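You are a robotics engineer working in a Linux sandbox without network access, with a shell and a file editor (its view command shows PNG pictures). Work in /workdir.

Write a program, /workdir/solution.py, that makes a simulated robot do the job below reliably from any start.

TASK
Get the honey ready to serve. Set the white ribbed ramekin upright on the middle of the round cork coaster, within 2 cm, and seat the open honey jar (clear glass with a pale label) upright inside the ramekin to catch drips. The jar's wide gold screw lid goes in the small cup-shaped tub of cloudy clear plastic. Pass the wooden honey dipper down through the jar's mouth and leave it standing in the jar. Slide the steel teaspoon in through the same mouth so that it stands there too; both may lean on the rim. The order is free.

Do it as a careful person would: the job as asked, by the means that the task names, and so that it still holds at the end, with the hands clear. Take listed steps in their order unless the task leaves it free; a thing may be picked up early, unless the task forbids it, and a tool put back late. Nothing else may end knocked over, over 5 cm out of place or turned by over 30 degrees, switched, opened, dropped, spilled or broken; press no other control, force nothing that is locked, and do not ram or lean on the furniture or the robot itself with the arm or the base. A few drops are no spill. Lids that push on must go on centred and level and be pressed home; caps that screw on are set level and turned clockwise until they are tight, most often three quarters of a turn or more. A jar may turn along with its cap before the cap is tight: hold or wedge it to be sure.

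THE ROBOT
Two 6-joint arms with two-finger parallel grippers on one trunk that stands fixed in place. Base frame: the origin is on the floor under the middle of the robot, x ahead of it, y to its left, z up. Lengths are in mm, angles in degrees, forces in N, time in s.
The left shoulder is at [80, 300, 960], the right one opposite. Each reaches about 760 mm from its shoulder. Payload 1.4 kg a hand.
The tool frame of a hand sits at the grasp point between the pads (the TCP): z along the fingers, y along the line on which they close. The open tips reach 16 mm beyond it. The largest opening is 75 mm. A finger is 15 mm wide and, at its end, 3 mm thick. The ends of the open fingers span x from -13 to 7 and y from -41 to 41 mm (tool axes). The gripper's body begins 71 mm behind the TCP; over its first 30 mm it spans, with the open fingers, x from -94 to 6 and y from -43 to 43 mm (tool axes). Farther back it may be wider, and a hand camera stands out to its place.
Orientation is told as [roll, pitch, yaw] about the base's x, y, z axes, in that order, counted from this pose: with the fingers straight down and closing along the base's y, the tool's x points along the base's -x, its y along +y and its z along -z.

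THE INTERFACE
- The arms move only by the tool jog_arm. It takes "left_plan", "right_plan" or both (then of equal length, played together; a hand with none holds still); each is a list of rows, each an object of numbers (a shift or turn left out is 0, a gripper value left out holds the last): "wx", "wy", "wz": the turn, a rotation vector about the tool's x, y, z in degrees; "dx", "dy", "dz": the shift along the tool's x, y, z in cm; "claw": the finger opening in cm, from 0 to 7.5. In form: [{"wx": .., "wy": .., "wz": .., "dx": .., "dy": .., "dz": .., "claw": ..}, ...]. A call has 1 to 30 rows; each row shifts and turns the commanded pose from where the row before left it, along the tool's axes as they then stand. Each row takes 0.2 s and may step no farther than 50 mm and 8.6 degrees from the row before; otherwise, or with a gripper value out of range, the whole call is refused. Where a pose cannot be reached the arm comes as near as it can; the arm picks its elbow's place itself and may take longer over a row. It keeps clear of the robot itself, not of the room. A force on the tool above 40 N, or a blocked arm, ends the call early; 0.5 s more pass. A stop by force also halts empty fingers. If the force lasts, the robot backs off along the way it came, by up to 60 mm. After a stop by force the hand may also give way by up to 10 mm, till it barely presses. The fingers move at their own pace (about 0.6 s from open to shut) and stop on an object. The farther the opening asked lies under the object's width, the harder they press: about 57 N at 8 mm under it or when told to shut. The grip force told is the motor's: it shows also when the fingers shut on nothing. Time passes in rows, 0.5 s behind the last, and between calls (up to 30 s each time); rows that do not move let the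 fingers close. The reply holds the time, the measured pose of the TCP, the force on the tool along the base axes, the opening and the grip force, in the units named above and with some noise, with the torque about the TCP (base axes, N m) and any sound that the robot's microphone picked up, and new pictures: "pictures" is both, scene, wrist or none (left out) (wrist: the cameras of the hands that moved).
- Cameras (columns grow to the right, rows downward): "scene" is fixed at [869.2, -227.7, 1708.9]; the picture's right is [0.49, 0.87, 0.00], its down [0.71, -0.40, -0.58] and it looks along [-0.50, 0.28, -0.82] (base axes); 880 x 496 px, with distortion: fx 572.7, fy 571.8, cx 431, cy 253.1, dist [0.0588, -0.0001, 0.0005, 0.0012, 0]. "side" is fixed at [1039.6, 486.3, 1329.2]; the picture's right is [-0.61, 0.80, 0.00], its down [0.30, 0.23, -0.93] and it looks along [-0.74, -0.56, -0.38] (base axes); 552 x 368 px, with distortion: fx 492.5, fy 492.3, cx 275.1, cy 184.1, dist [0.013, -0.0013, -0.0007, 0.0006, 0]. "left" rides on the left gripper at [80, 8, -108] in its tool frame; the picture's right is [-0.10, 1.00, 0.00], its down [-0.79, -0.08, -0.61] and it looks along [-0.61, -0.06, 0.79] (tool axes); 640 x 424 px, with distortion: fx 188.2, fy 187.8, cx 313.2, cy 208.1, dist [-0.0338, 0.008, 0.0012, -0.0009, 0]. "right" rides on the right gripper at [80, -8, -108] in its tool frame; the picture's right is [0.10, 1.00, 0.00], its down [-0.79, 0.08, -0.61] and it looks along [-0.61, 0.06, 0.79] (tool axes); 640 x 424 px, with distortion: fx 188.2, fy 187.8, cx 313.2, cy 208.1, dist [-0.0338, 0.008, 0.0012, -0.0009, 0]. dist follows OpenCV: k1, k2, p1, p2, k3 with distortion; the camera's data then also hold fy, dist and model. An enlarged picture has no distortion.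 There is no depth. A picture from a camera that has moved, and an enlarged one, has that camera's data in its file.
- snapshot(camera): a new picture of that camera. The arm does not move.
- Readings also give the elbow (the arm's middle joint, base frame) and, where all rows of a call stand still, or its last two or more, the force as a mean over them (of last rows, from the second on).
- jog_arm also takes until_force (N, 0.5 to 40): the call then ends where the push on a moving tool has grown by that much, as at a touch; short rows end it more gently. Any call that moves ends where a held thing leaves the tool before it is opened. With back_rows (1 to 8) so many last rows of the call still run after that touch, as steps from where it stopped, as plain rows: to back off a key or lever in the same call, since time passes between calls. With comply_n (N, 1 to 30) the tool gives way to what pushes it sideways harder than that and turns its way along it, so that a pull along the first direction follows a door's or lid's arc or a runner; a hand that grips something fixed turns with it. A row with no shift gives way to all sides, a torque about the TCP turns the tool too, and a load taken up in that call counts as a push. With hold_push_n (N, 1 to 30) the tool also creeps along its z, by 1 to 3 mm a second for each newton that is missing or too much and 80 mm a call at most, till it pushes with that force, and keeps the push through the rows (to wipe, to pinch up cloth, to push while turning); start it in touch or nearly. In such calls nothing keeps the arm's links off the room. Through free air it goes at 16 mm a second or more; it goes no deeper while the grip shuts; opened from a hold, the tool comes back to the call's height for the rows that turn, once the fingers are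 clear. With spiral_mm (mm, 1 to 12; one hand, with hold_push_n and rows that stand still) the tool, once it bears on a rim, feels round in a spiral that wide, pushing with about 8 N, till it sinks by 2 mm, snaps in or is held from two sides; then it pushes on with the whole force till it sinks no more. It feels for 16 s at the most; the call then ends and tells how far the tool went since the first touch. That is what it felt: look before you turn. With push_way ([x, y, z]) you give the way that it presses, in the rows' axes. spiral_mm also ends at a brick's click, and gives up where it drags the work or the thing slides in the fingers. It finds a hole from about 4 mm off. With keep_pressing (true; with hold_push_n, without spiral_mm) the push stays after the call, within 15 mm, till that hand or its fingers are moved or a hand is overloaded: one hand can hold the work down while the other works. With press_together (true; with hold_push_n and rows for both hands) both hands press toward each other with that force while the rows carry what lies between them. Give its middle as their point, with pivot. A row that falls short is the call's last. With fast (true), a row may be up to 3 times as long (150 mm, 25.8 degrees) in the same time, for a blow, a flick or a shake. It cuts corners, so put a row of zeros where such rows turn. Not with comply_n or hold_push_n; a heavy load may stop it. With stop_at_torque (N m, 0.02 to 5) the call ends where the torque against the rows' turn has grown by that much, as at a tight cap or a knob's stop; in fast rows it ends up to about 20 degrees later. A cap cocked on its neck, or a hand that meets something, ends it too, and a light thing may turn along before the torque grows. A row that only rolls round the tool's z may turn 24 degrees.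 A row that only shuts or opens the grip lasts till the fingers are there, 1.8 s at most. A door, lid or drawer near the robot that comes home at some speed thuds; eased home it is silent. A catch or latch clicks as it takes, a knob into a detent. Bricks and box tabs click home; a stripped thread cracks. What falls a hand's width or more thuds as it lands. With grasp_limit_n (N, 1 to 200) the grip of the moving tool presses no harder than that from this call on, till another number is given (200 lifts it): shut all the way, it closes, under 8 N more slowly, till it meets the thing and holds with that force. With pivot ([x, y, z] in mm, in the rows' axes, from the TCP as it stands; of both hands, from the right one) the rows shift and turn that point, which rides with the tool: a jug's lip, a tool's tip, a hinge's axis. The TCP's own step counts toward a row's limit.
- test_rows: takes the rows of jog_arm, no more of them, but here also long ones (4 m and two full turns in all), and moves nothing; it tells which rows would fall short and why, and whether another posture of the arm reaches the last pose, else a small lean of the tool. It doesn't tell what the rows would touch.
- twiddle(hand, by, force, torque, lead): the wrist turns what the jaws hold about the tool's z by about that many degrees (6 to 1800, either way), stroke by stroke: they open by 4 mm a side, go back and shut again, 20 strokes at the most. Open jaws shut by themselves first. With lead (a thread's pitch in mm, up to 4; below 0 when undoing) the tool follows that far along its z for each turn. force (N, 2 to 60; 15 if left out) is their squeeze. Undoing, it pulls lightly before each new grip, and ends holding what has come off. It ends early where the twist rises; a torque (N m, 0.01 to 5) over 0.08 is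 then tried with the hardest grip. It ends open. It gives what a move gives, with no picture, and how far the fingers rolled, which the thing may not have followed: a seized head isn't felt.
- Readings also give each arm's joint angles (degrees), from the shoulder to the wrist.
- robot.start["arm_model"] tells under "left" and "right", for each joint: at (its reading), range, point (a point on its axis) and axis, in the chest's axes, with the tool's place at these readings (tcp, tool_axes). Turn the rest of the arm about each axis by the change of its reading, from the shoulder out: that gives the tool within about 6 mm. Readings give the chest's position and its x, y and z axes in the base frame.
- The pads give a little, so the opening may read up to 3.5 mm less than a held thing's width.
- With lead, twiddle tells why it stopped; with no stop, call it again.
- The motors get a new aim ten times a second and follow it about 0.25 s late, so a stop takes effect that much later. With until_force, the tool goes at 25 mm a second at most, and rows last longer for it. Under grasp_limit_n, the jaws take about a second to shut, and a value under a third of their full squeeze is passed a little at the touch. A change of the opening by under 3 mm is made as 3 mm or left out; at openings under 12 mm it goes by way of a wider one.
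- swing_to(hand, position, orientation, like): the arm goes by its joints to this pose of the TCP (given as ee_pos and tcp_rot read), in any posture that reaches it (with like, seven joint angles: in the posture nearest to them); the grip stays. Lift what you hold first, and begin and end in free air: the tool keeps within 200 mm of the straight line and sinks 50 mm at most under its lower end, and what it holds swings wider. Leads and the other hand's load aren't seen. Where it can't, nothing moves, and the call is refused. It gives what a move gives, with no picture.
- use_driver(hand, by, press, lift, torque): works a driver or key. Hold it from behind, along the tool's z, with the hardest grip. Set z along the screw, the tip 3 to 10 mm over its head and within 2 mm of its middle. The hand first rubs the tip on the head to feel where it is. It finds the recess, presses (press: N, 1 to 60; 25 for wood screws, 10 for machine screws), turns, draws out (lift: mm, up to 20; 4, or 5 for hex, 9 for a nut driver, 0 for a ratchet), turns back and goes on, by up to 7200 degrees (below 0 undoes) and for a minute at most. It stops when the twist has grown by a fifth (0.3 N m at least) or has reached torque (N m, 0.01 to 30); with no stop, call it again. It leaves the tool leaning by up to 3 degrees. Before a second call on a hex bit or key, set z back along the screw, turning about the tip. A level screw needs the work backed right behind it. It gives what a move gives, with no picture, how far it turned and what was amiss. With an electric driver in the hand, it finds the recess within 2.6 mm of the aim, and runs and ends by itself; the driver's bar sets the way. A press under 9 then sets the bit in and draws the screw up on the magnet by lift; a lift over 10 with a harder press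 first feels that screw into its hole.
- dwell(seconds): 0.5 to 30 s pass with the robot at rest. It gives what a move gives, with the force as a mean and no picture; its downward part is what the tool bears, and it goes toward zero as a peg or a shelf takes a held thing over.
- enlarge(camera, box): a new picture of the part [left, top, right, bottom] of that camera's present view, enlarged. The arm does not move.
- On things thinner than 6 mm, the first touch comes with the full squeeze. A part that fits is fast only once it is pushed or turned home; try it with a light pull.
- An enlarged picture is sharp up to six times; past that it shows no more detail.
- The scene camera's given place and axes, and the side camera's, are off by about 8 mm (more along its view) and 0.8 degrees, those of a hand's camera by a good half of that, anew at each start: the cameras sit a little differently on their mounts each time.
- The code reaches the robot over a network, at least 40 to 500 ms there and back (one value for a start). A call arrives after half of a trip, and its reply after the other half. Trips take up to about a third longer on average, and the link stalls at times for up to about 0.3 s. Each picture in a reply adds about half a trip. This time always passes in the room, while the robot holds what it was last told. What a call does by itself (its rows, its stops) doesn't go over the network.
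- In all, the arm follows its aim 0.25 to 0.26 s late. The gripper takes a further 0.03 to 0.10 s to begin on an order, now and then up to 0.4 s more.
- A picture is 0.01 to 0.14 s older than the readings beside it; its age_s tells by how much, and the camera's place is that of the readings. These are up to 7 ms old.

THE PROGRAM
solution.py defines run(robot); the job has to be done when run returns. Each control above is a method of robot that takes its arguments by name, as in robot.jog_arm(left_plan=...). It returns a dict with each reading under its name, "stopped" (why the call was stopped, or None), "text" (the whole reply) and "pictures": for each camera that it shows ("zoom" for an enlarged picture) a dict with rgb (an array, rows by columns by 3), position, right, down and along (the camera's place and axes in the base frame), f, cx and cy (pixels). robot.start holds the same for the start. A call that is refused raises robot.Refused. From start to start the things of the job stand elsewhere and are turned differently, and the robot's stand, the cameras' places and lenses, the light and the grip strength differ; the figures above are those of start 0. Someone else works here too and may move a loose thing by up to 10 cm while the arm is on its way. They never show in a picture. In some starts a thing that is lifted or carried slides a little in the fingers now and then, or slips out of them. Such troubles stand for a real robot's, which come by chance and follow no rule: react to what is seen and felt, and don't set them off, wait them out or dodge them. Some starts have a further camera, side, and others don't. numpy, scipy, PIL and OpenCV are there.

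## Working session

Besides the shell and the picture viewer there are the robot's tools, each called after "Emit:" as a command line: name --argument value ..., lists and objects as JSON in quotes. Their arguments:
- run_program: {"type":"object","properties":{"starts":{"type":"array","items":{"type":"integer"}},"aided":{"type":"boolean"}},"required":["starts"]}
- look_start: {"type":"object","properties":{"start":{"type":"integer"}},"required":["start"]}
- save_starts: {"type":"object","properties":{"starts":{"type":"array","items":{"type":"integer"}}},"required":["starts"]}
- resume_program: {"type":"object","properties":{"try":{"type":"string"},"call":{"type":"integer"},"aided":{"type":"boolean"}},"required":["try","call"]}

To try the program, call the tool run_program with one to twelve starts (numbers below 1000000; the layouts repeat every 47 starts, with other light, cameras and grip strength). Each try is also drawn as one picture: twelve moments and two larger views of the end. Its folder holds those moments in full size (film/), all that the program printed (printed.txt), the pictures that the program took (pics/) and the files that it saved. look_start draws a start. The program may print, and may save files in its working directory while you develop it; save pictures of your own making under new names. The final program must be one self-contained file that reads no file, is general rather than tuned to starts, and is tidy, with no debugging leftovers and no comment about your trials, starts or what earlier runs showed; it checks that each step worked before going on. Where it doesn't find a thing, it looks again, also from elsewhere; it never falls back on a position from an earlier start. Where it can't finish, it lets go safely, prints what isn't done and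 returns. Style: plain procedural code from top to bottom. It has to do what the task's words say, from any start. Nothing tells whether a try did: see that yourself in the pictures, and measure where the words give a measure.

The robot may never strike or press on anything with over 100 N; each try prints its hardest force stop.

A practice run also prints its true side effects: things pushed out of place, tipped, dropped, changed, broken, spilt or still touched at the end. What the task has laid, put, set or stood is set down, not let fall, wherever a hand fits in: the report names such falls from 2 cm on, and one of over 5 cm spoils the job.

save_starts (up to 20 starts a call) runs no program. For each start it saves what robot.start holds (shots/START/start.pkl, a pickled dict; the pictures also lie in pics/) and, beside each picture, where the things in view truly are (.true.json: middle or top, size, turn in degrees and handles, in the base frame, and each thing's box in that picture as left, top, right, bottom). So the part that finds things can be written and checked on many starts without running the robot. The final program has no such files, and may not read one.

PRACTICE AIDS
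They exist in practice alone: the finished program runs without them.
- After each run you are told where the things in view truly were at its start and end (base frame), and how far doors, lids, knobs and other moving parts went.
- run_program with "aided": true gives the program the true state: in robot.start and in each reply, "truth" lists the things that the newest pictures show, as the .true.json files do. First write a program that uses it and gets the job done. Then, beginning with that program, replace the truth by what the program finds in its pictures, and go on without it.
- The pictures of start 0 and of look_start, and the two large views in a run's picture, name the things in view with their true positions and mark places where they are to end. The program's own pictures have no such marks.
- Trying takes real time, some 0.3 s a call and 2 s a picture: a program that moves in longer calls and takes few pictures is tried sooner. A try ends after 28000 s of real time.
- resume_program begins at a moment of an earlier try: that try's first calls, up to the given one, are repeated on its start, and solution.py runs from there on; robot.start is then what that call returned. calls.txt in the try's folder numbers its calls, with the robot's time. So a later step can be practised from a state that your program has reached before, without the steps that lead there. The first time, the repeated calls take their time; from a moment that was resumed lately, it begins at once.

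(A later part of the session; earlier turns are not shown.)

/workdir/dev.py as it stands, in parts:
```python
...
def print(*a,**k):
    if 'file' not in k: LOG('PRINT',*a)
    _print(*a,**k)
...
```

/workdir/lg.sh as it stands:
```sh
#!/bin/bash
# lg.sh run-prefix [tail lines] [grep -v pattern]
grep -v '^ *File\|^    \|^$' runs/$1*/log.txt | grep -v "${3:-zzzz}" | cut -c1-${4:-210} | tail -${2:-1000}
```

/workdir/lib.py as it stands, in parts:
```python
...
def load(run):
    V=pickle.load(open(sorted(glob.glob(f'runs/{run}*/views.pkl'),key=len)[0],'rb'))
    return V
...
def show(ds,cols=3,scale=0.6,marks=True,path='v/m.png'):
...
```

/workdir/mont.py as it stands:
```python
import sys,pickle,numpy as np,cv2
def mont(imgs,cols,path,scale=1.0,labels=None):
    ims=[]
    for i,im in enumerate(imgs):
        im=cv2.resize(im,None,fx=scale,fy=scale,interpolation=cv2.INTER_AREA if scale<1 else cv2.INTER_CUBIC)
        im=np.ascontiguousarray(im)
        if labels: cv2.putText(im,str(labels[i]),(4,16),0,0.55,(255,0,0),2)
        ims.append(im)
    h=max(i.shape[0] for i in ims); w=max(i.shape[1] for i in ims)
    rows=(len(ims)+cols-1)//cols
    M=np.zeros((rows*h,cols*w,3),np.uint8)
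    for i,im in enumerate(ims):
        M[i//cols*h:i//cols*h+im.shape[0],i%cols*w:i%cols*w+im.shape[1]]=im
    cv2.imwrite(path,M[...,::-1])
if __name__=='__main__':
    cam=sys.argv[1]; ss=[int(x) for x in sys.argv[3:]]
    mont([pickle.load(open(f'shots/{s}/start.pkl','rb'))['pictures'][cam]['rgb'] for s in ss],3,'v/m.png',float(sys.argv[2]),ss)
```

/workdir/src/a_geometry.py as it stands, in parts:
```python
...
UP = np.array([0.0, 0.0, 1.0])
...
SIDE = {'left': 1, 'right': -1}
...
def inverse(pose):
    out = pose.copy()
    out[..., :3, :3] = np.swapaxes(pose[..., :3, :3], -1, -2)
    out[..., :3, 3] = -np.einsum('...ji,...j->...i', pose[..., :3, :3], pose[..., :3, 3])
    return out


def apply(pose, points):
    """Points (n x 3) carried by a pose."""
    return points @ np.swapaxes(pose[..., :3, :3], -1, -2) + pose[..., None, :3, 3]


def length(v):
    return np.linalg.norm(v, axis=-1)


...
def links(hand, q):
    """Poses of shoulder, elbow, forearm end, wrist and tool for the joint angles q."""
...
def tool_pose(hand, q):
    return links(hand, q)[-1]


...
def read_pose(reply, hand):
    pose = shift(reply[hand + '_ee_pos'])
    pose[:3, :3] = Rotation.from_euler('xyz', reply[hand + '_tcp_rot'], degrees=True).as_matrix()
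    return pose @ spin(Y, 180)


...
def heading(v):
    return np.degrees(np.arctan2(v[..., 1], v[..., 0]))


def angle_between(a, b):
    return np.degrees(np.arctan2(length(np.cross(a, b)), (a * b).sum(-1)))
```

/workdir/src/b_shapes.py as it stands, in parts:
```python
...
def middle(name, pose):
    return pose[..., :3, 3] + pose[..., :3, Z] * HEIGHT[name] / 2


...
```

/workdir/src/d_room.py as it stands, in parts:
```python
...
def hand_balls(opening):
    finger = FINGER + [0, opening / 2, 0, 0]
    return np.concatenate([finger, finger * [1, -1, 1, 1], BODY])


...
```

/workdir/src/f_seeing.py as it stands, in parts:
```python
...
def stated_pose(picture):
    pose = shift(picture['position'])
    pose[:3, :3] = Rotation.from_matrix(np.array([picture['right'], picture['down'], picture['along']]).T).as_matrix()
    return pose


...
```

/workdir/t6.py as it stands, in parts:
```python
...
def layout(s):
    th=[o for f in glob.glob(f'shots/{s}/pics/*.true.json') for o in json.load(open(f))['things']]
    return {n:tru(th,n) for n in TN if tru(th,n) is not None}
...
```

View /workdir/v/m.png

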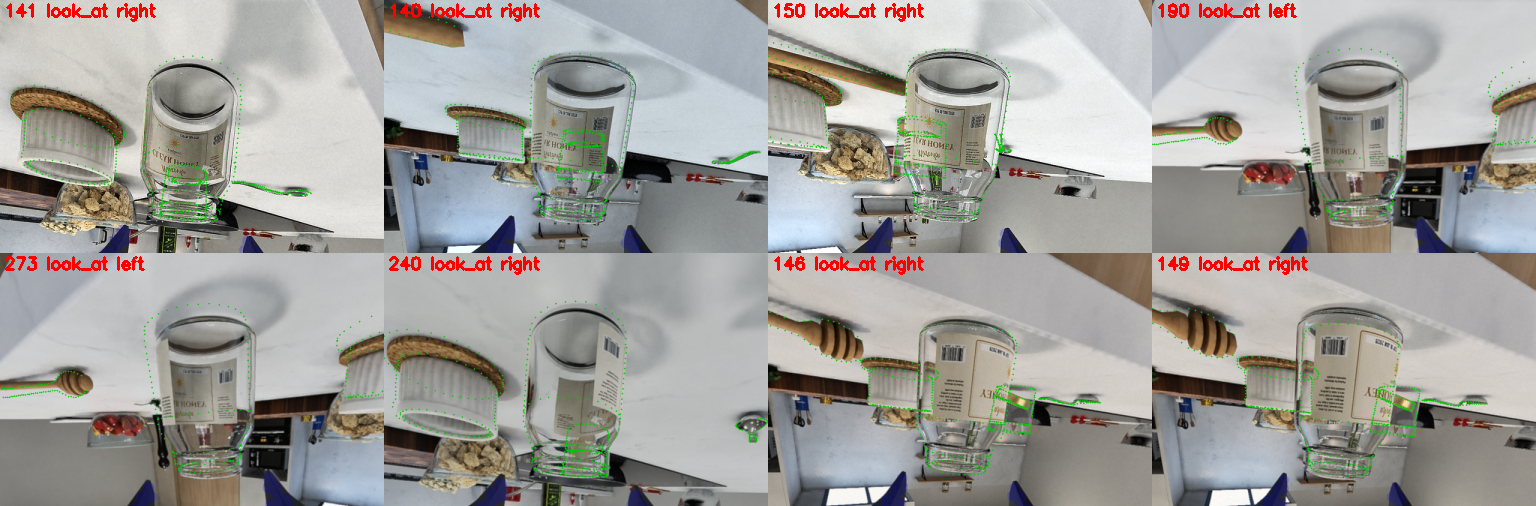

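```bash
cd /workdir && for s in 2 5 7 43; do echo == $s; ./lg.sh 023_start$s 1000 'steps\| settle\|falsehome\|look_at scene\|look_at side\|search.*True.*\]$\|look_round' 160 | grep -v "home \(lid\|ramekin\|jar\) True" | awk -v s=$s '(s==43 && NR<32) || /dipper|spoon/ {f=1} f' | cut -c1-160 | head -$([ $s = 43 ] && echo 32 || echo 75); done
```

```text
== 2
runs/023_start2/log.txt:[207  262] home dipper False 0.02 relerr  true rel [-159. -125.  -50.] 0
runs/023_start2/log.txt:[209  262] home spoon True 0.56 relerr [  22.5 -294.7   76.5] true rel [-30. 295. -55.] 0
runs/023_start2/log.txt:[209  262] PLAN dipper right cost 2.88 tilt 23.3 held [-10.3   0.  -48.8] stop None
runs/023_start2/log.txt:[210  273]  fingers 28 -> 28.1 0.0
runs/023_start2/log.txt:[213  281] look_at right dipper dip0.82 moved 3.64 err [ 5.9  9.1 -3.7]
runs/023_start2/log.txt:[222  292]  touch 8 at -0.76 miss [0.4 0.1 0.8] F [ 2.4 -2.5  6.1]
runs/023_start2/log.txt:[223  295]  fingers 0 -> 7.6 42.7
runs/023_start2/log.txt:[225  296]  in_hand 0.58 change [3.1 5.  2.2 0.4 2.9 2.2] err [ 8.4  9.6 -5.8] tilt 89.59 1 w 7.6
runs/023_start2/log.txt:[225  296]  way_in tip [ 9.1 14.5  4. ] axis [ 16.6  26.5 -95. ] way [-12. -19. 100.]
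runs/023_start2/log.txt:[229  312]  in_hand 0.75 change [ 3.8 -1.5  1.2  0.4  3.6 -1. ] err [17.7 11.5 -2.7] tilt 159.21 103 w 7.6
runs/023_start2/log.txt:[234  316]  line_up 17.47 score 0.93 jar0.57 jar0.51 relerr [ 3.2 -1.  -0.5] tilt 166.54 99
runs/023_start2/log.txt:[237  319]  line_up 0.86 score 0.9 jar0.54 jar0.52 relerr [ 3.6 -0.8  0.1] tilt 162.88 105
runs/023_start2/log.txt:[256  346]  touch 18 at -1.05 miss [-3.5 -1.1  1. ] F [ 0.6 -0.1  2.7]
runs/023_start2/log.txt:[257  346]  in_hand 0.23 change [-0.  0.  0.  0.  0.  0.] err [9.  7.4 0.2] tilt 160.96 107 w 7.6
runs/023_start2/log.txt:[259  349]  fingers 28 -> 27.7 0.0
runs/023_start2/log.txt:[273  355] home dipper True 0.41 relerr [ 2.1 -2.9  5.4] true rel [-5. -7. 19.] 109
runs/023_start2/log.txt:[276  355] home spoon True 0.42 relerr [  16.8 -296.4   74.9] true rel [-30. 295. -55.] 0
runs/023_start2/log.txt:[276  355] PLAN spoon left cost 126.48 tilt 45.59 held [-8.8 -1.2 14.6] stop [ 550. -120.]
runs/023_start2/log.txt:[277  367]  fingers 26 -> 25.9 0.1
runs/023_start2/log.txt:[280  373] look_at left spoon spo0.82 moved 6.86 err [-1.8 12.6 -0. ]
runs/023_start2/log.txt:[288  384]  touch 7 at 3.69 miss [-0.3  0.  -3.7] F [ 6.5 -0.7  6.6]
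runs/023_start2/log.txt:[289  387]  fingers 0 -> 2.2 35.3
runs/023_start2/log.txt:[291  388]  in_hand 0.46 change [ 0. -0.  0.  0.  0.  0.] err [-6.1 14.5 -1.5] tilt 89.2 66 w 2.2
runs/023_start2/log.txt:[300  408]  touch 6 at 10.55 miss [ -3.4   2.4 -10.6] F [ 6.1 -4.1  3.4]
runs/023_start2/log.txt:[302  411]  fingers 26 -> 26.3 0.1
runs/023_start2/log.txt:[316  419] home dipper True 0.42 relerr [ 2.1 -3.2  5.4] true rel [-5. -7. 19.] 109
runs/023_start2/log.txt:[319  419] home spoon True 0.42 relerr [142.9  16.3  75.2] true rel [-156.  -18.  -55.] 13
runs/023_start2/log.txt:[319  419] PLAN spoon right cost 26.83 tilt 25.41 held [ -8.7   2.1 -12.3] stop [ 520. -210.]
runs/023_start2/log.txt:[320  430]  fingers 26 -> 27.7 0.0
runs/023_start2/log.txt:[323  436] look_at right spoon spo0.37 moved None err [ 3.6  9.  -0. ]
runs/023_start2/log.txt:[323  436] PRINT Trying again: the spoon is no longer where it was.
runs/023_start2/log.txt:[336  441] home dipper True 0.41 relerr [ 2.1 -3.   5.3] true rel [-5. -7. 19.] 109
runs/023_start2/log.txt:[341  441] search spoon scene False ['spo0.26'] 
runs/023_start2/log.txt:[343  441] home spoon True 0.42 relerr [142.9  16.5  75.1] true rel [-156.  -18.  -55.] 13
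runs/023_start2/log.txt:[343  441] END real 781.35 pics 141
runs/023_start21/log.txt:[ 42   52] home ramekin False 0.05 relerr  true rel [ -49. -124.   20.] 0
runs/023_start21/log.txt:[ 42   52] PLAN lid left cost 4.7 tilt 44.0 held [-6.   0.  17.7] stop None
runs/023_start21/log.txt:[ 43   57]  fingers 75 -> 75.0 0.0
runs/023_start21/log.txt:[ 46   62] look_at left lid lid0.76 moved 1.9 err [ 1.   4.1 -0. ]
runs/023_start21/log.txt:[ 56   73]  touch 8 at 0.77 miss [ 0.   0.8 -0.8] F [0.9 1.4 7.9]
runs/023_start21/log.txt:[ 57   75]  fingers 0 -> 58.2 18.1
runs/023_start21/log.txt:[ 58   77]  way_in tip [ 0.  0. 81.] axis [-40.5  -4.3  91.4] way [  0.   0. 100.]
runs/023_start21/log.txt:[ 64   84]  line_up 4.68 score 0.53 tub0.48 tub0.45 relerr [ 0.1 -0.9 -0.8] tilt 23.9 24
runs/023_start21/log.txt:[ 69   87]  line_up 6.5 score 0.55 tub0.47 tub0.46 relerr [-2.9 -5.4 -2. ] tilt 22.25 24
runs/023_start21/log.txt:[ 73   89]  line_up 3.68 score 0.67 tub0.45 tub0.45 relerr [-0.   0.5 -0.4] tilt 24.98 26
runs/023_start21/log.txt:[ 76   91]  line_up 0.7 score 0.64 tub0.44 tub0.43 relerr [-0.8 -0.9  0. ] tilt 24.42 25
runs/023_start21/log.txt:[ 81   97]  fingers 75 -> 75.0 0.1
runs/023_start21/log.txt:[ 95  103] home ramekin False 0.06 relerr  true rel [ -49. -124.   20.] 0
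runs/023_start21/log.txt:[ 95  103] PLAN ramekin right cost 10.06 tilt 57.0 held [  0. -41.  39.] stop None
runs/023_start21/log.txt:[ 96  109]  fingers 34 -> 34.3 0.1
runs/023_start21/log.txt:[ 99  114] look_at right ramekin ram0.55 moved 1.98 err [1.4 3.3 0. ]
runs/023_start21/log.txt:[102  119]  fingers 0 -> 8.1 47.6
runs/023_start21/log.txt:[105  122]  way_in tip [0. 0. 6.] axis [  0.   0. 100.] way [  0.   0. 100.]
runs/023_start21/log.txt:[110  128]  line_up 6.78 score 0.74 coa0.24 coa0.71 relerr [3.7 7.2 3.8] tilt 5.08 4
runs/023_start21/log.txt:[115  132]  line_up 5.15 score 0.67 coa0.00 coa0.73 relerr [4.5 7.7 3.1] tilt 0.87 1
runs/023_start21/log.txt:[121  136]  line_up 1.02 score 0.71 coa0.00 coa0.81 relerr [3.6 6.1 3. ] tilt 0.77 1
runs/023_start21/log.txt:[128  142]  touch 6 at 4.14 miss [-6.4 -1.5 -4.1] F [8.8 2.2 2.1]
runs/023_start21/log.txt:[130  144]  fingers 34 -> 33.8 0.1
runs/023_start21/log.txt:[146  152] home jar False 0.16 relerr  true rel [-142.  101.   19.] 0
runs/023_start21/log.txt:[146  152] PLAN jar right cost 1.98 tilt 72.0 held [ 0.   0.  89.7] stop None
runs/023_start21/log.txt:[147  158]  fingers 75 -> 75.0 0.0
runs/023_start21/log.txt:[150  164] look_at right jar jar0.31 moved None err [ 1.7  4.6 -0. ]
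runs/023_start21/log.txt:[150  164] PRINT Trying again: the jar is no longer where it was.
runs/023_start21/log.txt:[164  169] search jar scene False ['jar0.62'] 
runs/023_start21/log.txt:[166  169] home jar False 0.17 relerr  true rel [-142.  101.   19.] 0
runs/023_start21/log.txt:[175  178] search jar left False ['jar0.18'] 
runs/023_start21/log.txt:[182  182] search jar left False ['jar0.25'] 
runs/023_start21/log.txt:[189  189] search jar left False ['jar0.23'] 
runs/023_start21/log.txt:[198  197] search jar right False ['jar0.18'] 
runs/023_start21/log.txt:[205  202] search jar right False ['jar0.14'] 
runs/023_start21/log.txt:[212  208] search jar right False ['jar0.17'] 
runs/023_start21/log.txt:[221  218] search jar left False ['jar0.17'] 
runs/023_start21/log.txt:[228  222] search jar left False ['jar0.06'] 
runs/023_start21/log.txt:[235  229] search jar left False ['jar0.22'] 
runs/023_start21/log.txt:[244  240] search jar right False ['jar0.19'] 
== 5
[193  207] home dipper True 0.22 relerr [198.8 207.9  73.1] true rel [-185. -212.  -50.] 0
[195  207] home spoon True 0.58 relerr [ 107.6 -383.2   76.2] true rel [-104.  391.  -55.] 0
[195  207] PLAN dipper right cost 5.91 tilt 20.76 held [-10.4  -3.  -46.9] stop None
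[196  216]  fingers 28 -> 28.0 0.0
[199  222] look_at right dipper dip0.70 moved 4.0 err [ 7.7 -3.6 -3.7]
[209  233]  touch 8 at -0.98 miss [-0.8 -0.1  1. ] F [3.5 3.3 6.2]
[210  236]  fingers 0 -> 7.7 44.2
[212  237]  in_hand 0.88 change [ 1.2  0.7  2.2 -1.3  4.9  0.3] err [ 7.2 -5.3 -3.8] tilt 91.2 1 w 7.7
[212  237]  way_in tip [ 7.  12.2  4. ] axis [ 11.5  19.7 -97.4] way [ -8.7 -15.2 100. ]
[213  237] STOPPED stopped in row 4 (right hand): the held thing left the tool; the commanded pose is now the measured one
[213  240] PRINT Trying again: the right arm stopped: stopped in row 4 (right hand): the held thing left the tool; the commanded pose is now the measured one.
[214  241]  fingers 28 -> 28.0 0.1
[230  247] home dipper False 0.13 relerr  true rel [-150. -208.  -56.] 143
[232  247] home spoon True 0.51 relerr [ 106.4 -381.4   76.4] true rel [-104.  391.  -55.] 0
[232  247] PLAN dipper right cost 4.7 tilt 20.76 held [-10.4  -3.  -46.9] stop None
[233  256]  fingers 28 -> 28.0 0.1
[236  263] look_at right dipper dip0.71 moved 1.9 err [ 5.6 -4.   2.3]
[245  273]  touch 8 at -0.68 miss [-0.9 -0.1  0.7] F [4.6 5.  8.5]
[246  275]  fingers 0 -> 7.7 42.6
[248  277]  in_hand 0.88 change [ 0.5  1.1  1.2 -1.1  4.5  0.2] err [ 6.6 -4.2  3.2] tilt 90.78 144 w 7.7
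[248  277]  way_in tip [ 7.  12.2  4. ] axis [ 11.5  19.7 -97.4] way [ -8.7 -15.2 100. ]
[252  291]  in_hand 0.63 change [ 5.2  0.5  1.5  0.3  0.6 -0.3] err [10.1 -3.7 -2.2] tilt 166.43 91 w 7.7
[256  293]  line_up 11.79 score 0.95 jar0.47 jar0.37 relerr [-4.5 -1.4 -2.1] tilt 169.43 91
[260  296]  line_up 1.36 score 0.96 jar0.45 jar0.37 relerr [-3.6 -0.7 -2.1] tilt 168.7 87
[281  322]  touch 18 at -1.85 miss [-1.7 -1.4  1.8] F [ 0.5 -0.6  3.7]
[282  322]  in_hand 0.4 change [0. 0. 0. 0. 0. 0.] err [ 2.2 -3.  -1.9] tilt 166.05 86 w 7.7
[284  325]  fingers 28 -> 27.6 0.1
[299  331] home dipper True 0.57 relerr [ -9.3 -12.6   5.7] true rel [ 0. -8. 22.] 81
[302  331] home spoon True 0.39 relerr [ 103.2 -412.    82. ] true rel [-104.  391.  -55.] 0
[302  331] PLAN spoon left cost 21.88 tilt 30.0 held [ -6.9   0.  -51. ] stop [ 460. -120.]
[303  340]  fingers 26 -> 25.5 0.2
[306  345] look_at left spoon spo0.77 moved 4.18 err [ 6.1 -2.1  0. ]
[316  356]  touch 8 at -0.35 miss [ 0.5 -0.3  0.4] F [ 3.  -1.2  8.8]
[317  358]  fingers 0 -> 8.0 39.4
[319  360]  in_hand 0.58 change [0. 0. 0. 0. 0. 0.] err [ 7.6 -3.4  1.1] tilt 90.39 1 w 8.0
[320  360] STOPPED stopped in row 9 (left hand): the held thing left the tool; the commanded pose is now the measured one
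[320  362] PRINT Trying again: the left arm stopped: stopped in row 9 (left hand): the held thing left the tool; the commanded pose is now the measured one.
[321  364]  fingers 26 -> 25.9 0.0
[335  367] home dipper True 0.56 relerr [ -9.5 -13.5   5.4] true rel [ 0. -8. 22.] 81
[338  367] home spoon True 0.37 relerr [ 180.2 -407.5   82. ] true rel [-181.  386.  -55.] 0
[338  367] PLAN spoon left cost 21.93 tilt 30.0 held [ -6.9   0.  -51. ] stop [ 460. -120.]
[339  376]  fingers 26 -> 25.9 0.0
[342  380] look_at left spoon spo0.79 moved 4.01 err [ 6.4 -2.   0. ]
[351  390]  touch 8 at 0.39 miss [-0.2 -0.  -0.4] F [ 1.6 -2.5  9.6]
[352  392]  fingers 0 -> 8.0 41.7
[354  393]  in_hand 0.6 change [0. 0. 0. 0. 0. 0.] err [ 3.9 -2.4  0.9] tilt 90.19 0 w 8.0
[364  415]  touch 7 at 6.91 miss [-3.3  4.  -6.9] F [ 2.3 -1.9  6.3]
[366  417]  fingers 26 -> 25.9 0.1
[381  425] home dipper True 0.56 relerr [ -9.5 -13.4   5.5] true rel [ 0. -8. 22.] 81
[384  425] home spoon True 0.38 relerr [164.7  71.4  81.4] true rel [-166.  -94.  -55.] 0
[384  425] PLAN spoon right cost 6.9 tilt 8.0 held [ -8.4  -1.7 -45. ] stop None
[385  433]  fingers 26 -> 27.6 0.0
[388  441] look_at right spoon spo0.74 moved 2.05 err [ 8.5 -2.2 -0. ]
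[397  451]  touch 8 at -0.04 miss [-0.7  0.2  0. ] F [3.6 3.1 9.3]
[398  453]  fingers 0 -> 7.7 39.6
[399  453] STOPPED stopped in row 4 (right hand): the held thing left the tool; the commanded pose is now the measured one
[399  455] PRINT Trying again: the right arm stopped: stopped in row 4 (right hand): the held thing left the tool; the commanded pose is now the measured one.
[400  456]  fingers 26 -> 25.9 0.1
[413  463] home dipper True 0.57 relerr [ -9.3 -13.1   5.6] true rel [ 0. -8. 22.] 81
[416  463] home spoon True 0.38 relerr [167.9  72.7  81.4] true rel [-169.  -95.  -55.] 3
[416  463] PLAN spoon right cost 6.91 tilt 8.0 held [ -8.4  -1.7 -45. ] stop None
[417  471]  fingers 26 -> 25.9 0.1
[420  479] look_at right spoon spo0.72 moved 0.79 err [ 8.  -2.8 -0. ]
[429  489]  touch 8 at 0.37 miss [-0.2  0.3 -0.4] F [1.  1.1 8.6]
[430  491]  fingers 0 -> 7.7 32.0
[432  493]  in_hand 0.63 change [ 1.6 -1.9 -0.1  1.5  0.2 -6.2] err [ 8.2 -3.3 -0.9] tilt 90.03 1 w 7.7
[432  493]  way_in tip [5.5 1.7 4. ] axis [ -4.4  -2.8 -99.9] way [ -7.9   2.2 100. ]
[438  512]  in_hand 0.67 change [ 4.4 -3.  -0.   3.5  1.1 -4.4] err [10.7 -2.2  1.5] tilt 174.4 88 w 7.3
[441  513]  line_up 7.4 score 0.75 jar0.42 jar0.31 relerr [-1.3  1.1 -1.5] tilt 174.6 87
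[445  516]  line_up 2.31 score 0.74 jar0.41 jar0.32 relerr [-2.2 -0.5 -1.9] tilt 176.63 89
[456  531]  touch 10 at 35.53 miss [ -0.4  -1.2 -35.5] F [1.1 0.4 3.2]
[457  531]  in_hand 0.38 change [0. 0. 0. 0. 0. 0.] err [ 7.  -5.4 -3.5] tilt 177.93 90 w 7.3
[459  534]  in_hand 0.66 change [ 3.   3.9 -2.7 -3.5  1.2 18.8] err [10.3 -2.1  1. ] tilt 177.33 89 w 7.3
[459  534]  way_in tip [6.6 2.5 4. ] axis [ -4.   -3.2 -99.9] way [ -7.8  -0.  100. ]
[463  538]  in_hand 0.69 change [-0.3  0.3 -1.6 -0.2 -2.6  4.4] err [11.6 -4.5  0.7] tilt 174.46 88 w 7.0
== 7
[184  194] home dipper False 0.07 relerr  true rel [-156.  -70.  -50.] 0
[186  194] home spoon True 0.48 relerr [ 170.4 -329.9   81.9] true rel [-158.  350.  -55.] 0
[186  194] PLAN dipper left cost 7.52 tilt 23.3 held [-10.3   0.  -48.8] stop None
[187  202]  fingers 28 -> 28.1 0.0
[191  212] look_at left dipper dip0.87 moved 3.86 err [ 0.8  2.1 -3.7]
[199  221]  touch 7 at 2.59 miss [-0.3  0.7 -2.6] F [-0.2 -2.4  4.4]
[200  223]  fingers 0 -> 7.6 40.6
[202  224]  in_hand 0.89 change [2.3 0.6 4.7 0.3 5.2 0.5] err [ 5.4  2.7 -4.5] tilt 91.89 1 w 7.6
[202  224] PRINT Trying again: the dipper cannot be brought to its place as it is held.
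[212  235]  touch 8 at 0.43 miss [-2.1  0.8 -0.4] F [ 1.7 -6.5  6.5]
[214  237]  fingers 28 -> 27.6 0.1
[231  249] home dipper False 0.07 relerr  true rel [-152.  -78.  -51.] 36
[233  249] home spoon True 0.48 relerr [ 170.6 -330.1   82.3] true rel [-158.  350.  -55.] 0
[233  249] PLAN dipper right cost 7.12 tilt 15.5 held [-10.7  -1.5 -46.9] stop [ 460. -120.]
[234  258]  fingers 28 -> 28.1 0.0
[237  262] look_at right dipper dip0.86 moved 1.5 err [-1.5  1.9 -2.7]
[246  272]  touch 8 at 0.95 miss [-0.5 -0.1 -0.9] F [1.8 0.8 9.9]
[247  274]  fingers 0 -> 7.4 42.0
[249  276]  in_hand 0.35 change [ 3.4 -3.3 -0.5  0.7  0.2 -2.1] err [-1.1  1.4 -4.7] tilt 87.39 34 w 7.1
[259  289]  touch 8 at 1.95 miss [-0.4 -1.1 -1.9] F [3.2 2.9 9.5]
[261  291]  fingers 28 -> 28.3 0.1
[277  297] home dipper False 0.07 relerr  true rel [-153. -109.  -51.] 36
[279  297] home spoon True 0.48 relerr [ 170.2 -329.6   81.9] true rel [-158.  350.  -55.] 0
[279  297] PLAN dipper right cost 2.52 tilt 23.3 held [-10.3   0.  -48.8] stop None
[280  305]  fingers 28 -> 28.3 0.1
[284  314] look_at right dipper dip0.93 moved 4.17 err [ 2.7  2.2 -2.7]
[293  323]  touch 8 at 0.13 miss [ 0.1  0.  -0.1] F [-0.8  1.2  6.4]
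[294  325]  fingers 0 -> 7.6 39.4
[296  326]  in_hand 0.89 change [ 4.2  0.4  5.9  0.9  0.9 -0.1] err [ 6.  -1.4 -5.6] tilt 87.63 35 w 7.6
[296  326]  way_in tip [ 6.9 12.3  4. ] axis [ 11.2  19.9 -97.4] way [ -8.6 -15.3 100. ]
[301  344]  in_hand 0.6 change [ 3.  -2.6  1.9 -0.5  1.  -3.1] err [12.1  3.2 -3. ] tilt 166.72 96 w 7.6
[304  345]  line_up 13.81 score 0.91 jar0.59 jar0.37 relerr [ 3.3 -0.1 -0.4] tilt 169.53 95
[308  348]  line_up 0.33 score 0.93 jar0.54 jar0.36 relerr [ 3.6 -0.6  0.1] tilt 166.98 98
[328  371]  touch 19 at -1.12 miss [-5.3 -3.   1.1] F [ 0.2 -1.3  3.9]
[329  371]  in_hand 0.34 change [ 0. -0.  0.  0.  0.  0.] err [ 2.3 -1.6 -0.3] tilt 165.38 99 w 7.6
[331  374]  fingers 28 -> 27.6 0.1
[345  380] home dipper True 0.49 relerr [ 2.3 -2.4  2.6] true rel [-6. -6. 20.] 103
[348  380] home spoon True 0.48 relerr [ 170.5 -329.8   82. ] true rel [-158.  350.  -55.] 0
[348  380] PLAN spoon left cost 12.85 tilt 12.78 held [ -9.3   1.1 -13.6] stop [430. 210.]
[349  388]  fingers 26 -> 27.6 0.2
[352  393] look_at left spoon spo0.80 moved 4.57 err [-3.3  2.6 -0. ]
[361  403]  touch 8 at 1.2 miss [ 0.2 -0.3 -1.2] F [1.6 0.1 8.3]
[362  405]  fingers 0 -> 6.2 32.0
[364  407]  in_hand 0.55 change [  0.8   4.1  -0.6   1.1   1.1 -11.5] err [-2.4  0.9 -0.8] tilt 90.37 13 w 6.2
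[375  426]  touch 8 at 1.39 miss [-0.9  0.7 -1.4] F [ 2.4 -0.8 10.4]
[377  428]  fingers 26 -> 26.0 0.2
[391  436] home dipper True 0.51 relerr [ 1.4 -2.4  2.8] true rel [-6. -6. 20.] 103
[394  436] home spoon True 0.52 relerr [ 188.5 -198.6   82.1] true rel [-176.  218.  -55.] 13
[394  436] PLAN spoon left cost 4.04 tilt 10.0 held [ -8.3   0.  -47.1] stop None
[395  443]  fingers 26 -> 26.0 0.1
[398  450] look_at left spoon spo0.79 moved 5.99 err [-2.7  1.7 -0. ]
[407  460]  touch 8 at -0.33 miss [-0.4  0.   0.3] F [ 2.5 -4.1  9.2]
[408  461]  fingers 0 -> 7.6 42.5
[410  463]  in_hand 0.76 change [-3.1  3.   1.1  0.6 -8.7  3.1] err [-2.8  1.3  3.9] tilt 81.22 13 w 7.6
[410  463]  way_in tip [-21.3   8.4   4. ] axis [ -9.1   0.2 -99.6] way [ 17.6 -10.6 100. ]
[411  463] STOPPED stopped in row 23 (left hand): the held thing left the tool; the commanded pose is now the measured one
[411  463] SOUND ['heard: thud']
[411  469] PRINT Trying again: the left arm stopped: stopped in row 23 (left hand): the held thing left the tool; the commanded pose is now the measured one.
[412  471]  fingers 26 -> 26.0 0.1
[425  476] home dipper True 0.5 relerr [ 1.3 -2.6  2.8] true rel [-6. -6. 20.] 103
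[430  476] search spoon scene False ['spo0.08'] 
[432  476] home spoon True 0.52 relerr [   2.  -235.7  982. ] true rel [  10.  255. -955.] 18
[432  476] END real 875.65 pics 171
== 43
[ 15   10] search lid scene False ['lid0.23'] 
[ 47   48] home ramekin False 0.07 relerr  true rel [  -8. -184.   20.] 0
[ 47   48] PLAN lid left cost 0.48 tilt 40.0 held [-6.   0.  18.1] stop None
[ 48   52]  fingers 75 -> 75.1 0.1
[ 52   58] look_at left lid lid0.73 moved 7.88 err [ 1.2  3.6 -0. ]
[ 60   66]  touch 7 at 1.66 miss [-0.4  0.6 -1.7] F [-0.5  1.6  7.7]
[ 61   68]  fingers 0 -> 58.3 17.5
[ 62   70]  way_in tip [ 0.  0. 81.] axis [-13.8  -1.5  99. ] way [  0.   0. 100.]
[ 67   76] PRINT Trying again: the lid does not show over the tub.
[ 77   92]  touch 8 at -0.05 miss [-4.2  2.   0.1] F [ 0.1 -0.1  5.9]
[ 79   94]  fingers 75 -> 75.1 0.2
[ 93   99] home ramekin False 0.06 relerr  true rel [  -8. -184.   20.] 0
[ 93   99] PLAN lid left cost 0.48 tilt 40.0 held [-6.   0.  18.1] stop None
[ 94  104]  fingers 75 -> 75.1 0.0
[ 97  109] look_at left lid lid0.78 moved 2.79 err [ 2.5  2.8 -0. ]
[108  119]  touch 7 at 2.62 miss [ 0.3  0.2 -2.6] F [0.3 0.1 8.9]
[109  121]  fingers 0 -> 58.6 17.6
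[110  123]  way_in tip [ 0.  0. 81.] axis [-13.8  -1.5  99. ] way [  0.   0. 100.]
[115  131] PRINT Trying again: the lid does not show over the tub.
[125  145]  touch 8 at 0.26 miss [-3.6  2.4 -0.3] F [0.3 1.2 6.1]
[127  147]  fingers 75 -> 75.1 0.1
[141  153] home ramekin False 0.07 relerr  true rel [  -8. -184.   20.] 0
[141  153] PLAN lid left cost 0.58 tilt 40.0 held [-6.   0.  18.1] stop None
[142  157]  fingers 75 -> 75.1 0.0
[145  162] look_at left lid lid0.80 moved 2.04 err [2.1 3.  0. ]
[154  171]  touch 7 at 2.81 miss [-0.6  0.8 -2.8] F [ 1.9 -0.4  7.8]
[155  173]  fingers 0 -> 58.3 17.4
[156  174]  way_in tip [ 0.  0. 81.] axis [-13.2  -4.3  99. ] way [  0.   0. 100.]
[162  183]  line_up 6.47 score 0.29 tub0.57 tub0.67 relerr [3.3 2.4 0.4] tilt 7.29 7
[165  185]  line_up 1.46 score 0.3 tub0.55 tub0.67 relerr [4.3 2.  1.2] tilt 8.89 11
[169  190]  fingers 75 -> 75.1 0.2
[183  196] home ramekin False 0.07 relerr  true rel [  -8. -184.   20.] 0
```

```bash
cd /workdir && cat > t10.py <<'E'
from lib import *
V=load('023_start43'); ds=[d for d in V if d['call'] in (13,14,15,66,67,161,162)]
V=load('023_start21'); ds+=[d for d in V if d['call'] in (120,121)]
V=load('023_start2'); ds+=[d for d in V if d['call'] in (323,291,280)]
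show(ds,4,0.6)
E
python t10.py; sed -i 's#runs/$1\*/log.txt#runs/$1/log.txt#' lg.sh
```

```text
(no output)
```

View /workdir/v/m.png

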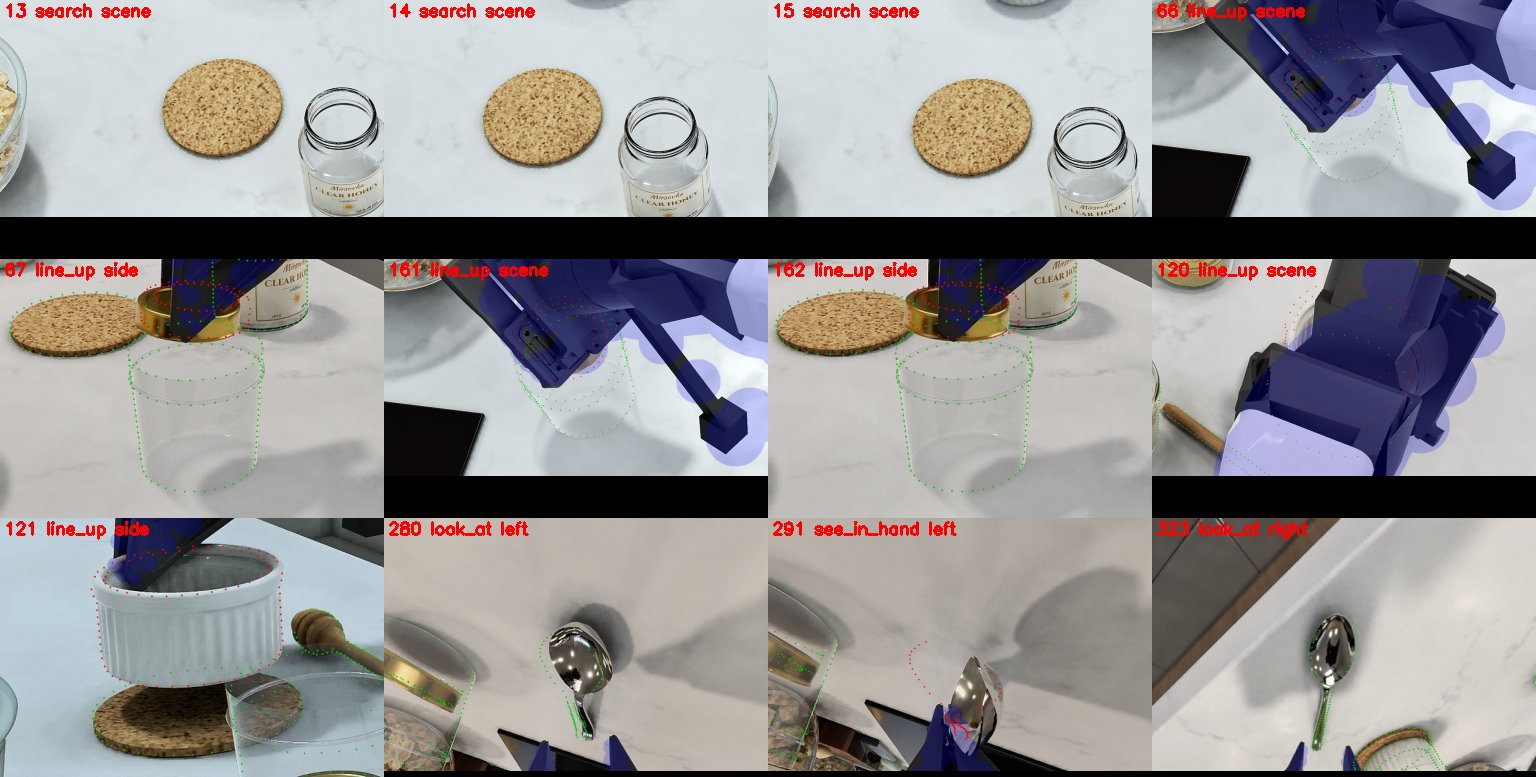

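```bash
cd /workdir && cat > t11.py <<'E'
from t6 import *
S=[]
for s in range(60):
    st=pickle.load(open(f'shots/{s}/start.pkl','rb')); S.append((layout(s),{c:np.array(p['position']) for c,p in st['pictures'].items()}))
print(np.array([c['scene'] for _,c in S]).round()[:30].tolist()); print(sum('side' in c for _,c in S))
def arm_balls(hand,q):
    *J,T=links(hand,q); b=hand_balls(75); P=[np.c_[apply(T,b[:,:3]),b[:,3]]]
    for a,c in zip(J,J[1:]): P.append(np.c_[np.linspace(a[:3,3],c[:3,3],9),np.full(9,42)])
    return np.concatenate(P)
st=pickle.load(open('shots/0/start.pkl','rb')); mount={h:inverse(read_pose(st,h))@stated_pose(st['pictures'][h]) for h in SIDE}
for q0 in ([20,-50,125,45,0,0],[20,-50,115,70,35,0],[20,-50,105,80,40,-25],[20,-50,100,80,45,-35],[25,-55,95,85,50,-40],[10,-55,105,80,35,-25],[30,-50,100,80,55,-45],[20,-60,100,85,45,-35]):
    hid=0;n=0; out=0; el=[]
    Q={h:np.array(q0)*[sd,1,1,1,-sd,-sd] for h,sd in SIDE.items()}
    B=np.concatenate([arm_balls(h,Q[h]) for h in SIDE])
    for L,C in S:
        for nm,p in L.items():
            m=middle(nm,p)
            for c in ('scene','side'):
                if c in C:
                    r=(m-C[c])/length(m-C[c]); d=B[:,:3]-C[c]; t=d@r; dist=length(d-t[:,None]*r)
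                    hid+=((dist<B[:,3]+35)&(t<length(m-C[c]))).any()
            if nm in('coaster','tub'):
                for h in SIDE:
                    cam=tool_pose(h,Q[h])@mount[h]; v=inverse(cam)[:3]@[*(m+[0,0,100]),1]; u=v[:2]/v[2]*188+[313,208]; el.append([*u,np.degrees(np.arcsin((cam[2,3]-m[2]-70)/length(m-cam[:3,3]))),length(v)])
    T=tool_pose('left',Q['left']); el=np.array(el); cam=T@mount['left']
    print(q0,'hidden',hid,'tcp',T[:3,3].round(),'cam',cam[:3,3].round(),'head',heading(T[:3,Z]).round(),'tilt',angle_between(T[:3,Z],-UP).round(),'y_z',T[2,Y].round(2),'uv/el/d',el.min(0).round(),el.max(0).round())
E
python t11.py
```

```text
[[869.0, -228.0, 1709.0], [950.0, -520.0, 1598.0], [273.0, 452.0, 1713.0], [601.0, 698.0, 1585.0], [606.0, 521.0, 1681.0], [782.0, 418.0, 1770.0], [75.0, -604.0, 2024.0], [994.0, -364.0, 1509.0], [596.0, -646.0, 1522.0], [1059.0, 789.0, 1689.0], [282.0, -628.0, 1599.0], [737.0, -533.0, 1612.0], [1143.0, 55.0, 1491.0], [835.0, -577.0, 1450.0], [24.0, 456.0, 1643.0], [350.0, -526.0, 1688.0], [778.0, 455.0, 1698.0], [439.0, 694.0, 1585.0], [761.0, -522.0, 1609.0], [817.0, 352.0, 1716.0], [772.0, 884.0, 1865.0], [164.0, -343.0, 1713.0], [529.0, -614.0, 1580.0], [910.0, -376.0, 1615.0], [-82.0, 646.0, 1893.0], [835.0, -275.0, 1744.0], [991.0, -378.0, 1618.0], [96.0, -452.0, 1648.0], [1055.0, 216.0, 1535.0], [340.0, -625.0, 1618.0]]
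60
[20, -50, 125, 45, 0, 0] hidden 7 tcp [ 272.  377. 1093.] cam [ 144.  339. 1078.] head 20.0 tilt 60.0 y_z 0.0 uv/el/d [-80. 154.   5. 410.] [896. 196.  12. 825.]
[20, -50, 115, 70, 35, 0] hidden 3 tcp [ 217.  256. 1108.] cam [  85.  280. 1111.] head -25.0 tilt 55.0 y_z -0.41 uv/el/d [228. 135.   7. 459.] [441. 196.  14. 832.]
[20, -50, 105, 80, 40, -25] hidden 1 tcp [ 193.  249. 1141.] cam [  74.  314. 1131.] head -30.0 tilt 57.0 y_z -0.11 uv/el/d [257. 145.   8. 478.] [393. 169.  16. 863.]
[20, -50, 100, 80, 45, -35] hidden 2 tcp [ 192.  242. 1171.] cam [  88.  324. 1150.] head -33.0 tilt 63.0 y_z 0.07 uv/el/d [236. 104.   9. 471.] [421. 151.  18. 862.]
[25, -55, 95, 85, 50, -40] hidden 0 tcp [ 163.  227. 1194.] cam [  64.  313. 1163.] head -30.0 tilt 68.0 y_z 0.19 uv/el/d [234.  59.  10. 495.] [425. 134.  18. 875.]
[10, -55, 105, 80, 35, -25] hidden 0 tcp [ 169.  237. 1143.] cam [  60.  315. 1131.] head -32.0 tilt 58.0 y_z -0.01 uv/el/d [237. 139.   8. 492.] [417. 169.  15. 875.]
[30, -50, 100, 80, 55, -45] hidden 3 tcp [ 203.  245. 1185.] cam [ 105.  332. 1152.] head -32.0 tilt 68.0 y_z 0.17 uv/el/d [240.  66.  10. 458.] [420. 137.  18. 855.]
[20, -60, 100, 85, 45, -35] hidden 0 tcp [ 145.  224. 1169.] cam [  43.  308. 1141.] head -31.0 tilt 66.0 y_z 0.14 uv/el/d [230.  89.   9. 509.] [427. 145.  16. 885.]
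```

```bash
cd /workdir && cat > t11.py <<'E'
from t6 import *
S=[]
for s in range(60):
    st=pickle.load(open(f'shots/{s}/start.pkl','rb')); S.append((layout(s),{c:np.array(p['position']) for c,p in st['pictures'].items()}))
def arm_balls(hand,q):
    *J,T=links(hand,q); b=hand_balls(75); P=[np.c_[apply(T,b[:,:3]),b[:,3]]]
    for a,c in zip(J,J[1:]): P.append(np.c_[np.linspace(a[:3,3],c[:3,3],9),np.full(9,42)])
    return np.concatenate(P)
st=pickle.load(open('shots/0/start.pkl','rb')); mount={h:inverse(read_pose(st,h))@stated_pose(st['pictures'][h]) for h in SIDE}
M=np.array([middle(n,p) for L,C in S for n,p in L.items()]); rng=np.random.default_rng(0)
Cs=np.array([C['scene'] for L,C in S]); I=rng.integers(0,len(M),3000); J=rng.integers(0,60,3000); Mi,Cj=M[I],Cs[J]
tg=np.array([middle(n,p)*[1,1,0]+[0,0,z] for L,C in S for n,p in L.items() if n in('coaster','tub') for z in (900,1150)])
def ev(q0):
    Q={h:np.array(q0)*[sd,1,1,1,-sd,-sd] for h,sd in SIDE.items()}
    uv=[];el=[];own=0
    for h in SIDE:
        cam=tool_pose(h,Q[h])@mount[h]; v=apply(inverse(cam),tg); 
        if v[:,2].min()<100: return None
        uv.append(v[:,:2]/v[:,2:]*188+[313,208]); el.append(np.degrees(np.arcsin((cam[2,3]-970)/length(tg[::2]+[0,0,70]-cam[:3,3]))))
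        b=hand_balls(75)[:24]; c=apply(inverse(mount[h]),b[:,:3]); r=v/length(v)[:,None]; t=r@c.T; own+=((length(c)**2-t**2)<(b[:,3]+6)**2).any(1).mean()
    uv=np.concatenate(uv); 
    if uv[:,0].min()<70 or uv[:,0].max()>570 or uv[:,1].min()<35 or uv[:,1].max()>390 or own>0.02: return None
    B=np.concatenate([arm_balls(h,Q[h]) for h in SIDE])
    if (np.abs(B[:,1])-B[:,3]).min()<170: return None
    r=(Mi-Cj)/length(Mi-Cj)[:,None]; d=B[None,:,:3]-Cj[:,None]; t=(d*r[:,None]).sum(-1); dist=np.sqrt(np.maximum((d*d).sum(-1)-t*t,0))
    hid=((dist<B[:,3]+30)&(t>0)).any(1).mean(); T=tool_pose('left',Q['left'])
    return hid,np.mean(el),T[:3,3].round(),(T@mount['left'])[:3,3].round(),uv.min(0).round(),uv.max(0).round()
R=[]
for k in range(30000):
    q=np.round(rng.uniform([-10,-70,45,20,-60,-100],[60,10,130,80,60,100])/5)*5; e=ev(q)
    if e: R.append((e[1]-400*e[0],q,e))
for r in sorted(R,key=lambda r:-r[0])[:14]: print(r[1],r[2])
print(ev([10,-55,105,80,35,-25]))
E
python t11.py
```

```text
[  10.  -50.   65.   75.   30. -100.] (np.float64(0.003), np.float64(33.45138055483332), array([ 130.,  265., 1389.]), array([  55.,  375., 1411.]), array([111.,  48.]), array([465., 210.]))
[ 20. -70.  95.  65.  35. -85.] (np.float64(0.0), np.float64(25.941853607447626), array([ 133.,  263., 1294.]), array([  50.,  369., 1295.]), array([134.,  38.]), array([454., 202.]))
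[  5. -70.  90.  60.  15. -75.] (np.float64(0.0), np.float64(25.15283426344785), array([ 103.,  301., 1333.]), array([  14.,  399., 1305.]), array([70., 45.]), array([512., 215.]))
[ 20. -55.  65.  80.   5. -55.] (np.float64(0.0), np.float64(23.730394860214535), array([  81.,  330., 1338.]), array([ -41.,  370., 1299.]), array([86., 85.]), array([541., 262.]))
[  5. -60.  70.  75.  -5. -60.] (np.float64(0.0), np.float64(23.13791728319253), array([  68.,  353., 1343.]), array([ -48.,  407., 1300.]), array([87., 87.]), array([535., 255.]))
[ -5. -50.  85.  75.  10. -70.] (np.float64(0.011666666666666667), np.float64(25.89534471110991), array([ 195.,  299., 1267.]), array([ 110.,  403., 1280.]), array([222.,  38.]), array([397., 214.]))
[ 10. -65.  95.  75.  15. -70.] (np.float64(0.0), np.float64(21.215824152940858), array([ 144.,  311., 1236.]), array([  41.,  398., 1238.]), array([221.,  75.]), array([404., 232.]))
[  0. -50.  80.  80. -15. -30.] (np.float64(0.0), np.float64(20.79325084575118), array([ 151.,  364., 1258.]), array([  19.,  382., 1236.]), array([108.,  97.]), array([555., 268.]))
[  5. -70. 100.  55.  -5. -55.] (np.float64(0.0), np.float64(20.66642975709639), array([ 136.,  357., 1288.]), array([  21.,  408., 1239.]), array([73., 78.]), array([551., 266.]))
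[ 20. -55.  90.  70.  15. -35.] (np.float64(0.0006666666666666666), np.float64(20.268503763153277), array([ 178.,  323., 1250.]), array([  54.,  361., 1214.]), array([124.,  37.]), array([532., 225.]))
[  5. -50.  90.  75.   0. -20.] (np.float64(0.0013333333333333333), np.float64(19.183958960830367), array([ 188.,  326., 1217.]), array([  57.,  350., 1197.]), array([141.,  67.]), array([526., 228.]))
[ 10. -70. 100.  80.  20. -65.] (np.float64(0.0), np.float64(17.802045131097582), array([ 128.,  292., 1192.]), array([  30.,  385., 1192.]), array([246.,  52.]), array([383., 218.]))
[ 10. -40.  85.  80.  20. -60.] (np.float64(0.01633333333333333), np.float64(23.343115768579075), array([ 229.,  308., 1221.]), array([ 130.,  398., 1237.]), array([246.,  67.]), array([389., 237.]))
[ 15. -60. 105.  75.  25. -55.] (np.float64(0.0), np.float64(16.798316609193503), array([ 183.,  293., 1166.]), array([  79.,  379., 1166.]), array([250.,  65.]), array([392., 231.]))
None
```

```bash
cd /workdir && sed -i '/^R=\[\]/,$d' t11.py && cat >> t11.py <<'E'
for q in ([12,-50,75,72,25,-85],[15,-50,75,75,25,-80],[20,-50,80,75,30,-80],[15,-50,70,78,25,-80],[20,-45,70,78,30,-85],[25,-45,75,75,35,-85],[25,-50,80,75,35,-80],[30,-45,75,75,40,-85]): print(q,ev(q))
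E
python t11.py
```

```text
[12, -50, 75, 72, 25, -85] None
[15, -50, 75, 75, 25, -80] None
[20, -50, 80, 75, 30, -80] (np.float64(0.009333333333333334), np.float64(27.790583629396732), array([ 187.,  297., 1303.]), array([  94.,  395., 1310.]), array([183.,  52.]), array([424., 220.]))
[15, -50, 70, 78, 25, -80] None
[20, -45, 70, 78, 30, -85] (np.float64(0.019), np.float64(30.36742345285763), array([ 184.,  296., 1337.]), array([  93.,  395., 1349.]), array([168.,  62.]), array([431., 221.]))
[25, -45, 75, 75, 35, -85] (np.float64(0.024), np.float64(29.99230346962007), array([ 203.,  300., 1324.]), array([ 113.,  399., 1336.]), array([170.,  60.]), array([429., 224.]))
[25, -50, 80, 75, 35, -80] (np.float64(0.010666666666666666), np.float64(27.80174582828277), array([ 188.,  293., 1304.]), array([  96.,  391., 1309.]), array([177.,  47.]), array([429., 219.]))
[30, -45, 75, 75, 40, -85] None
```

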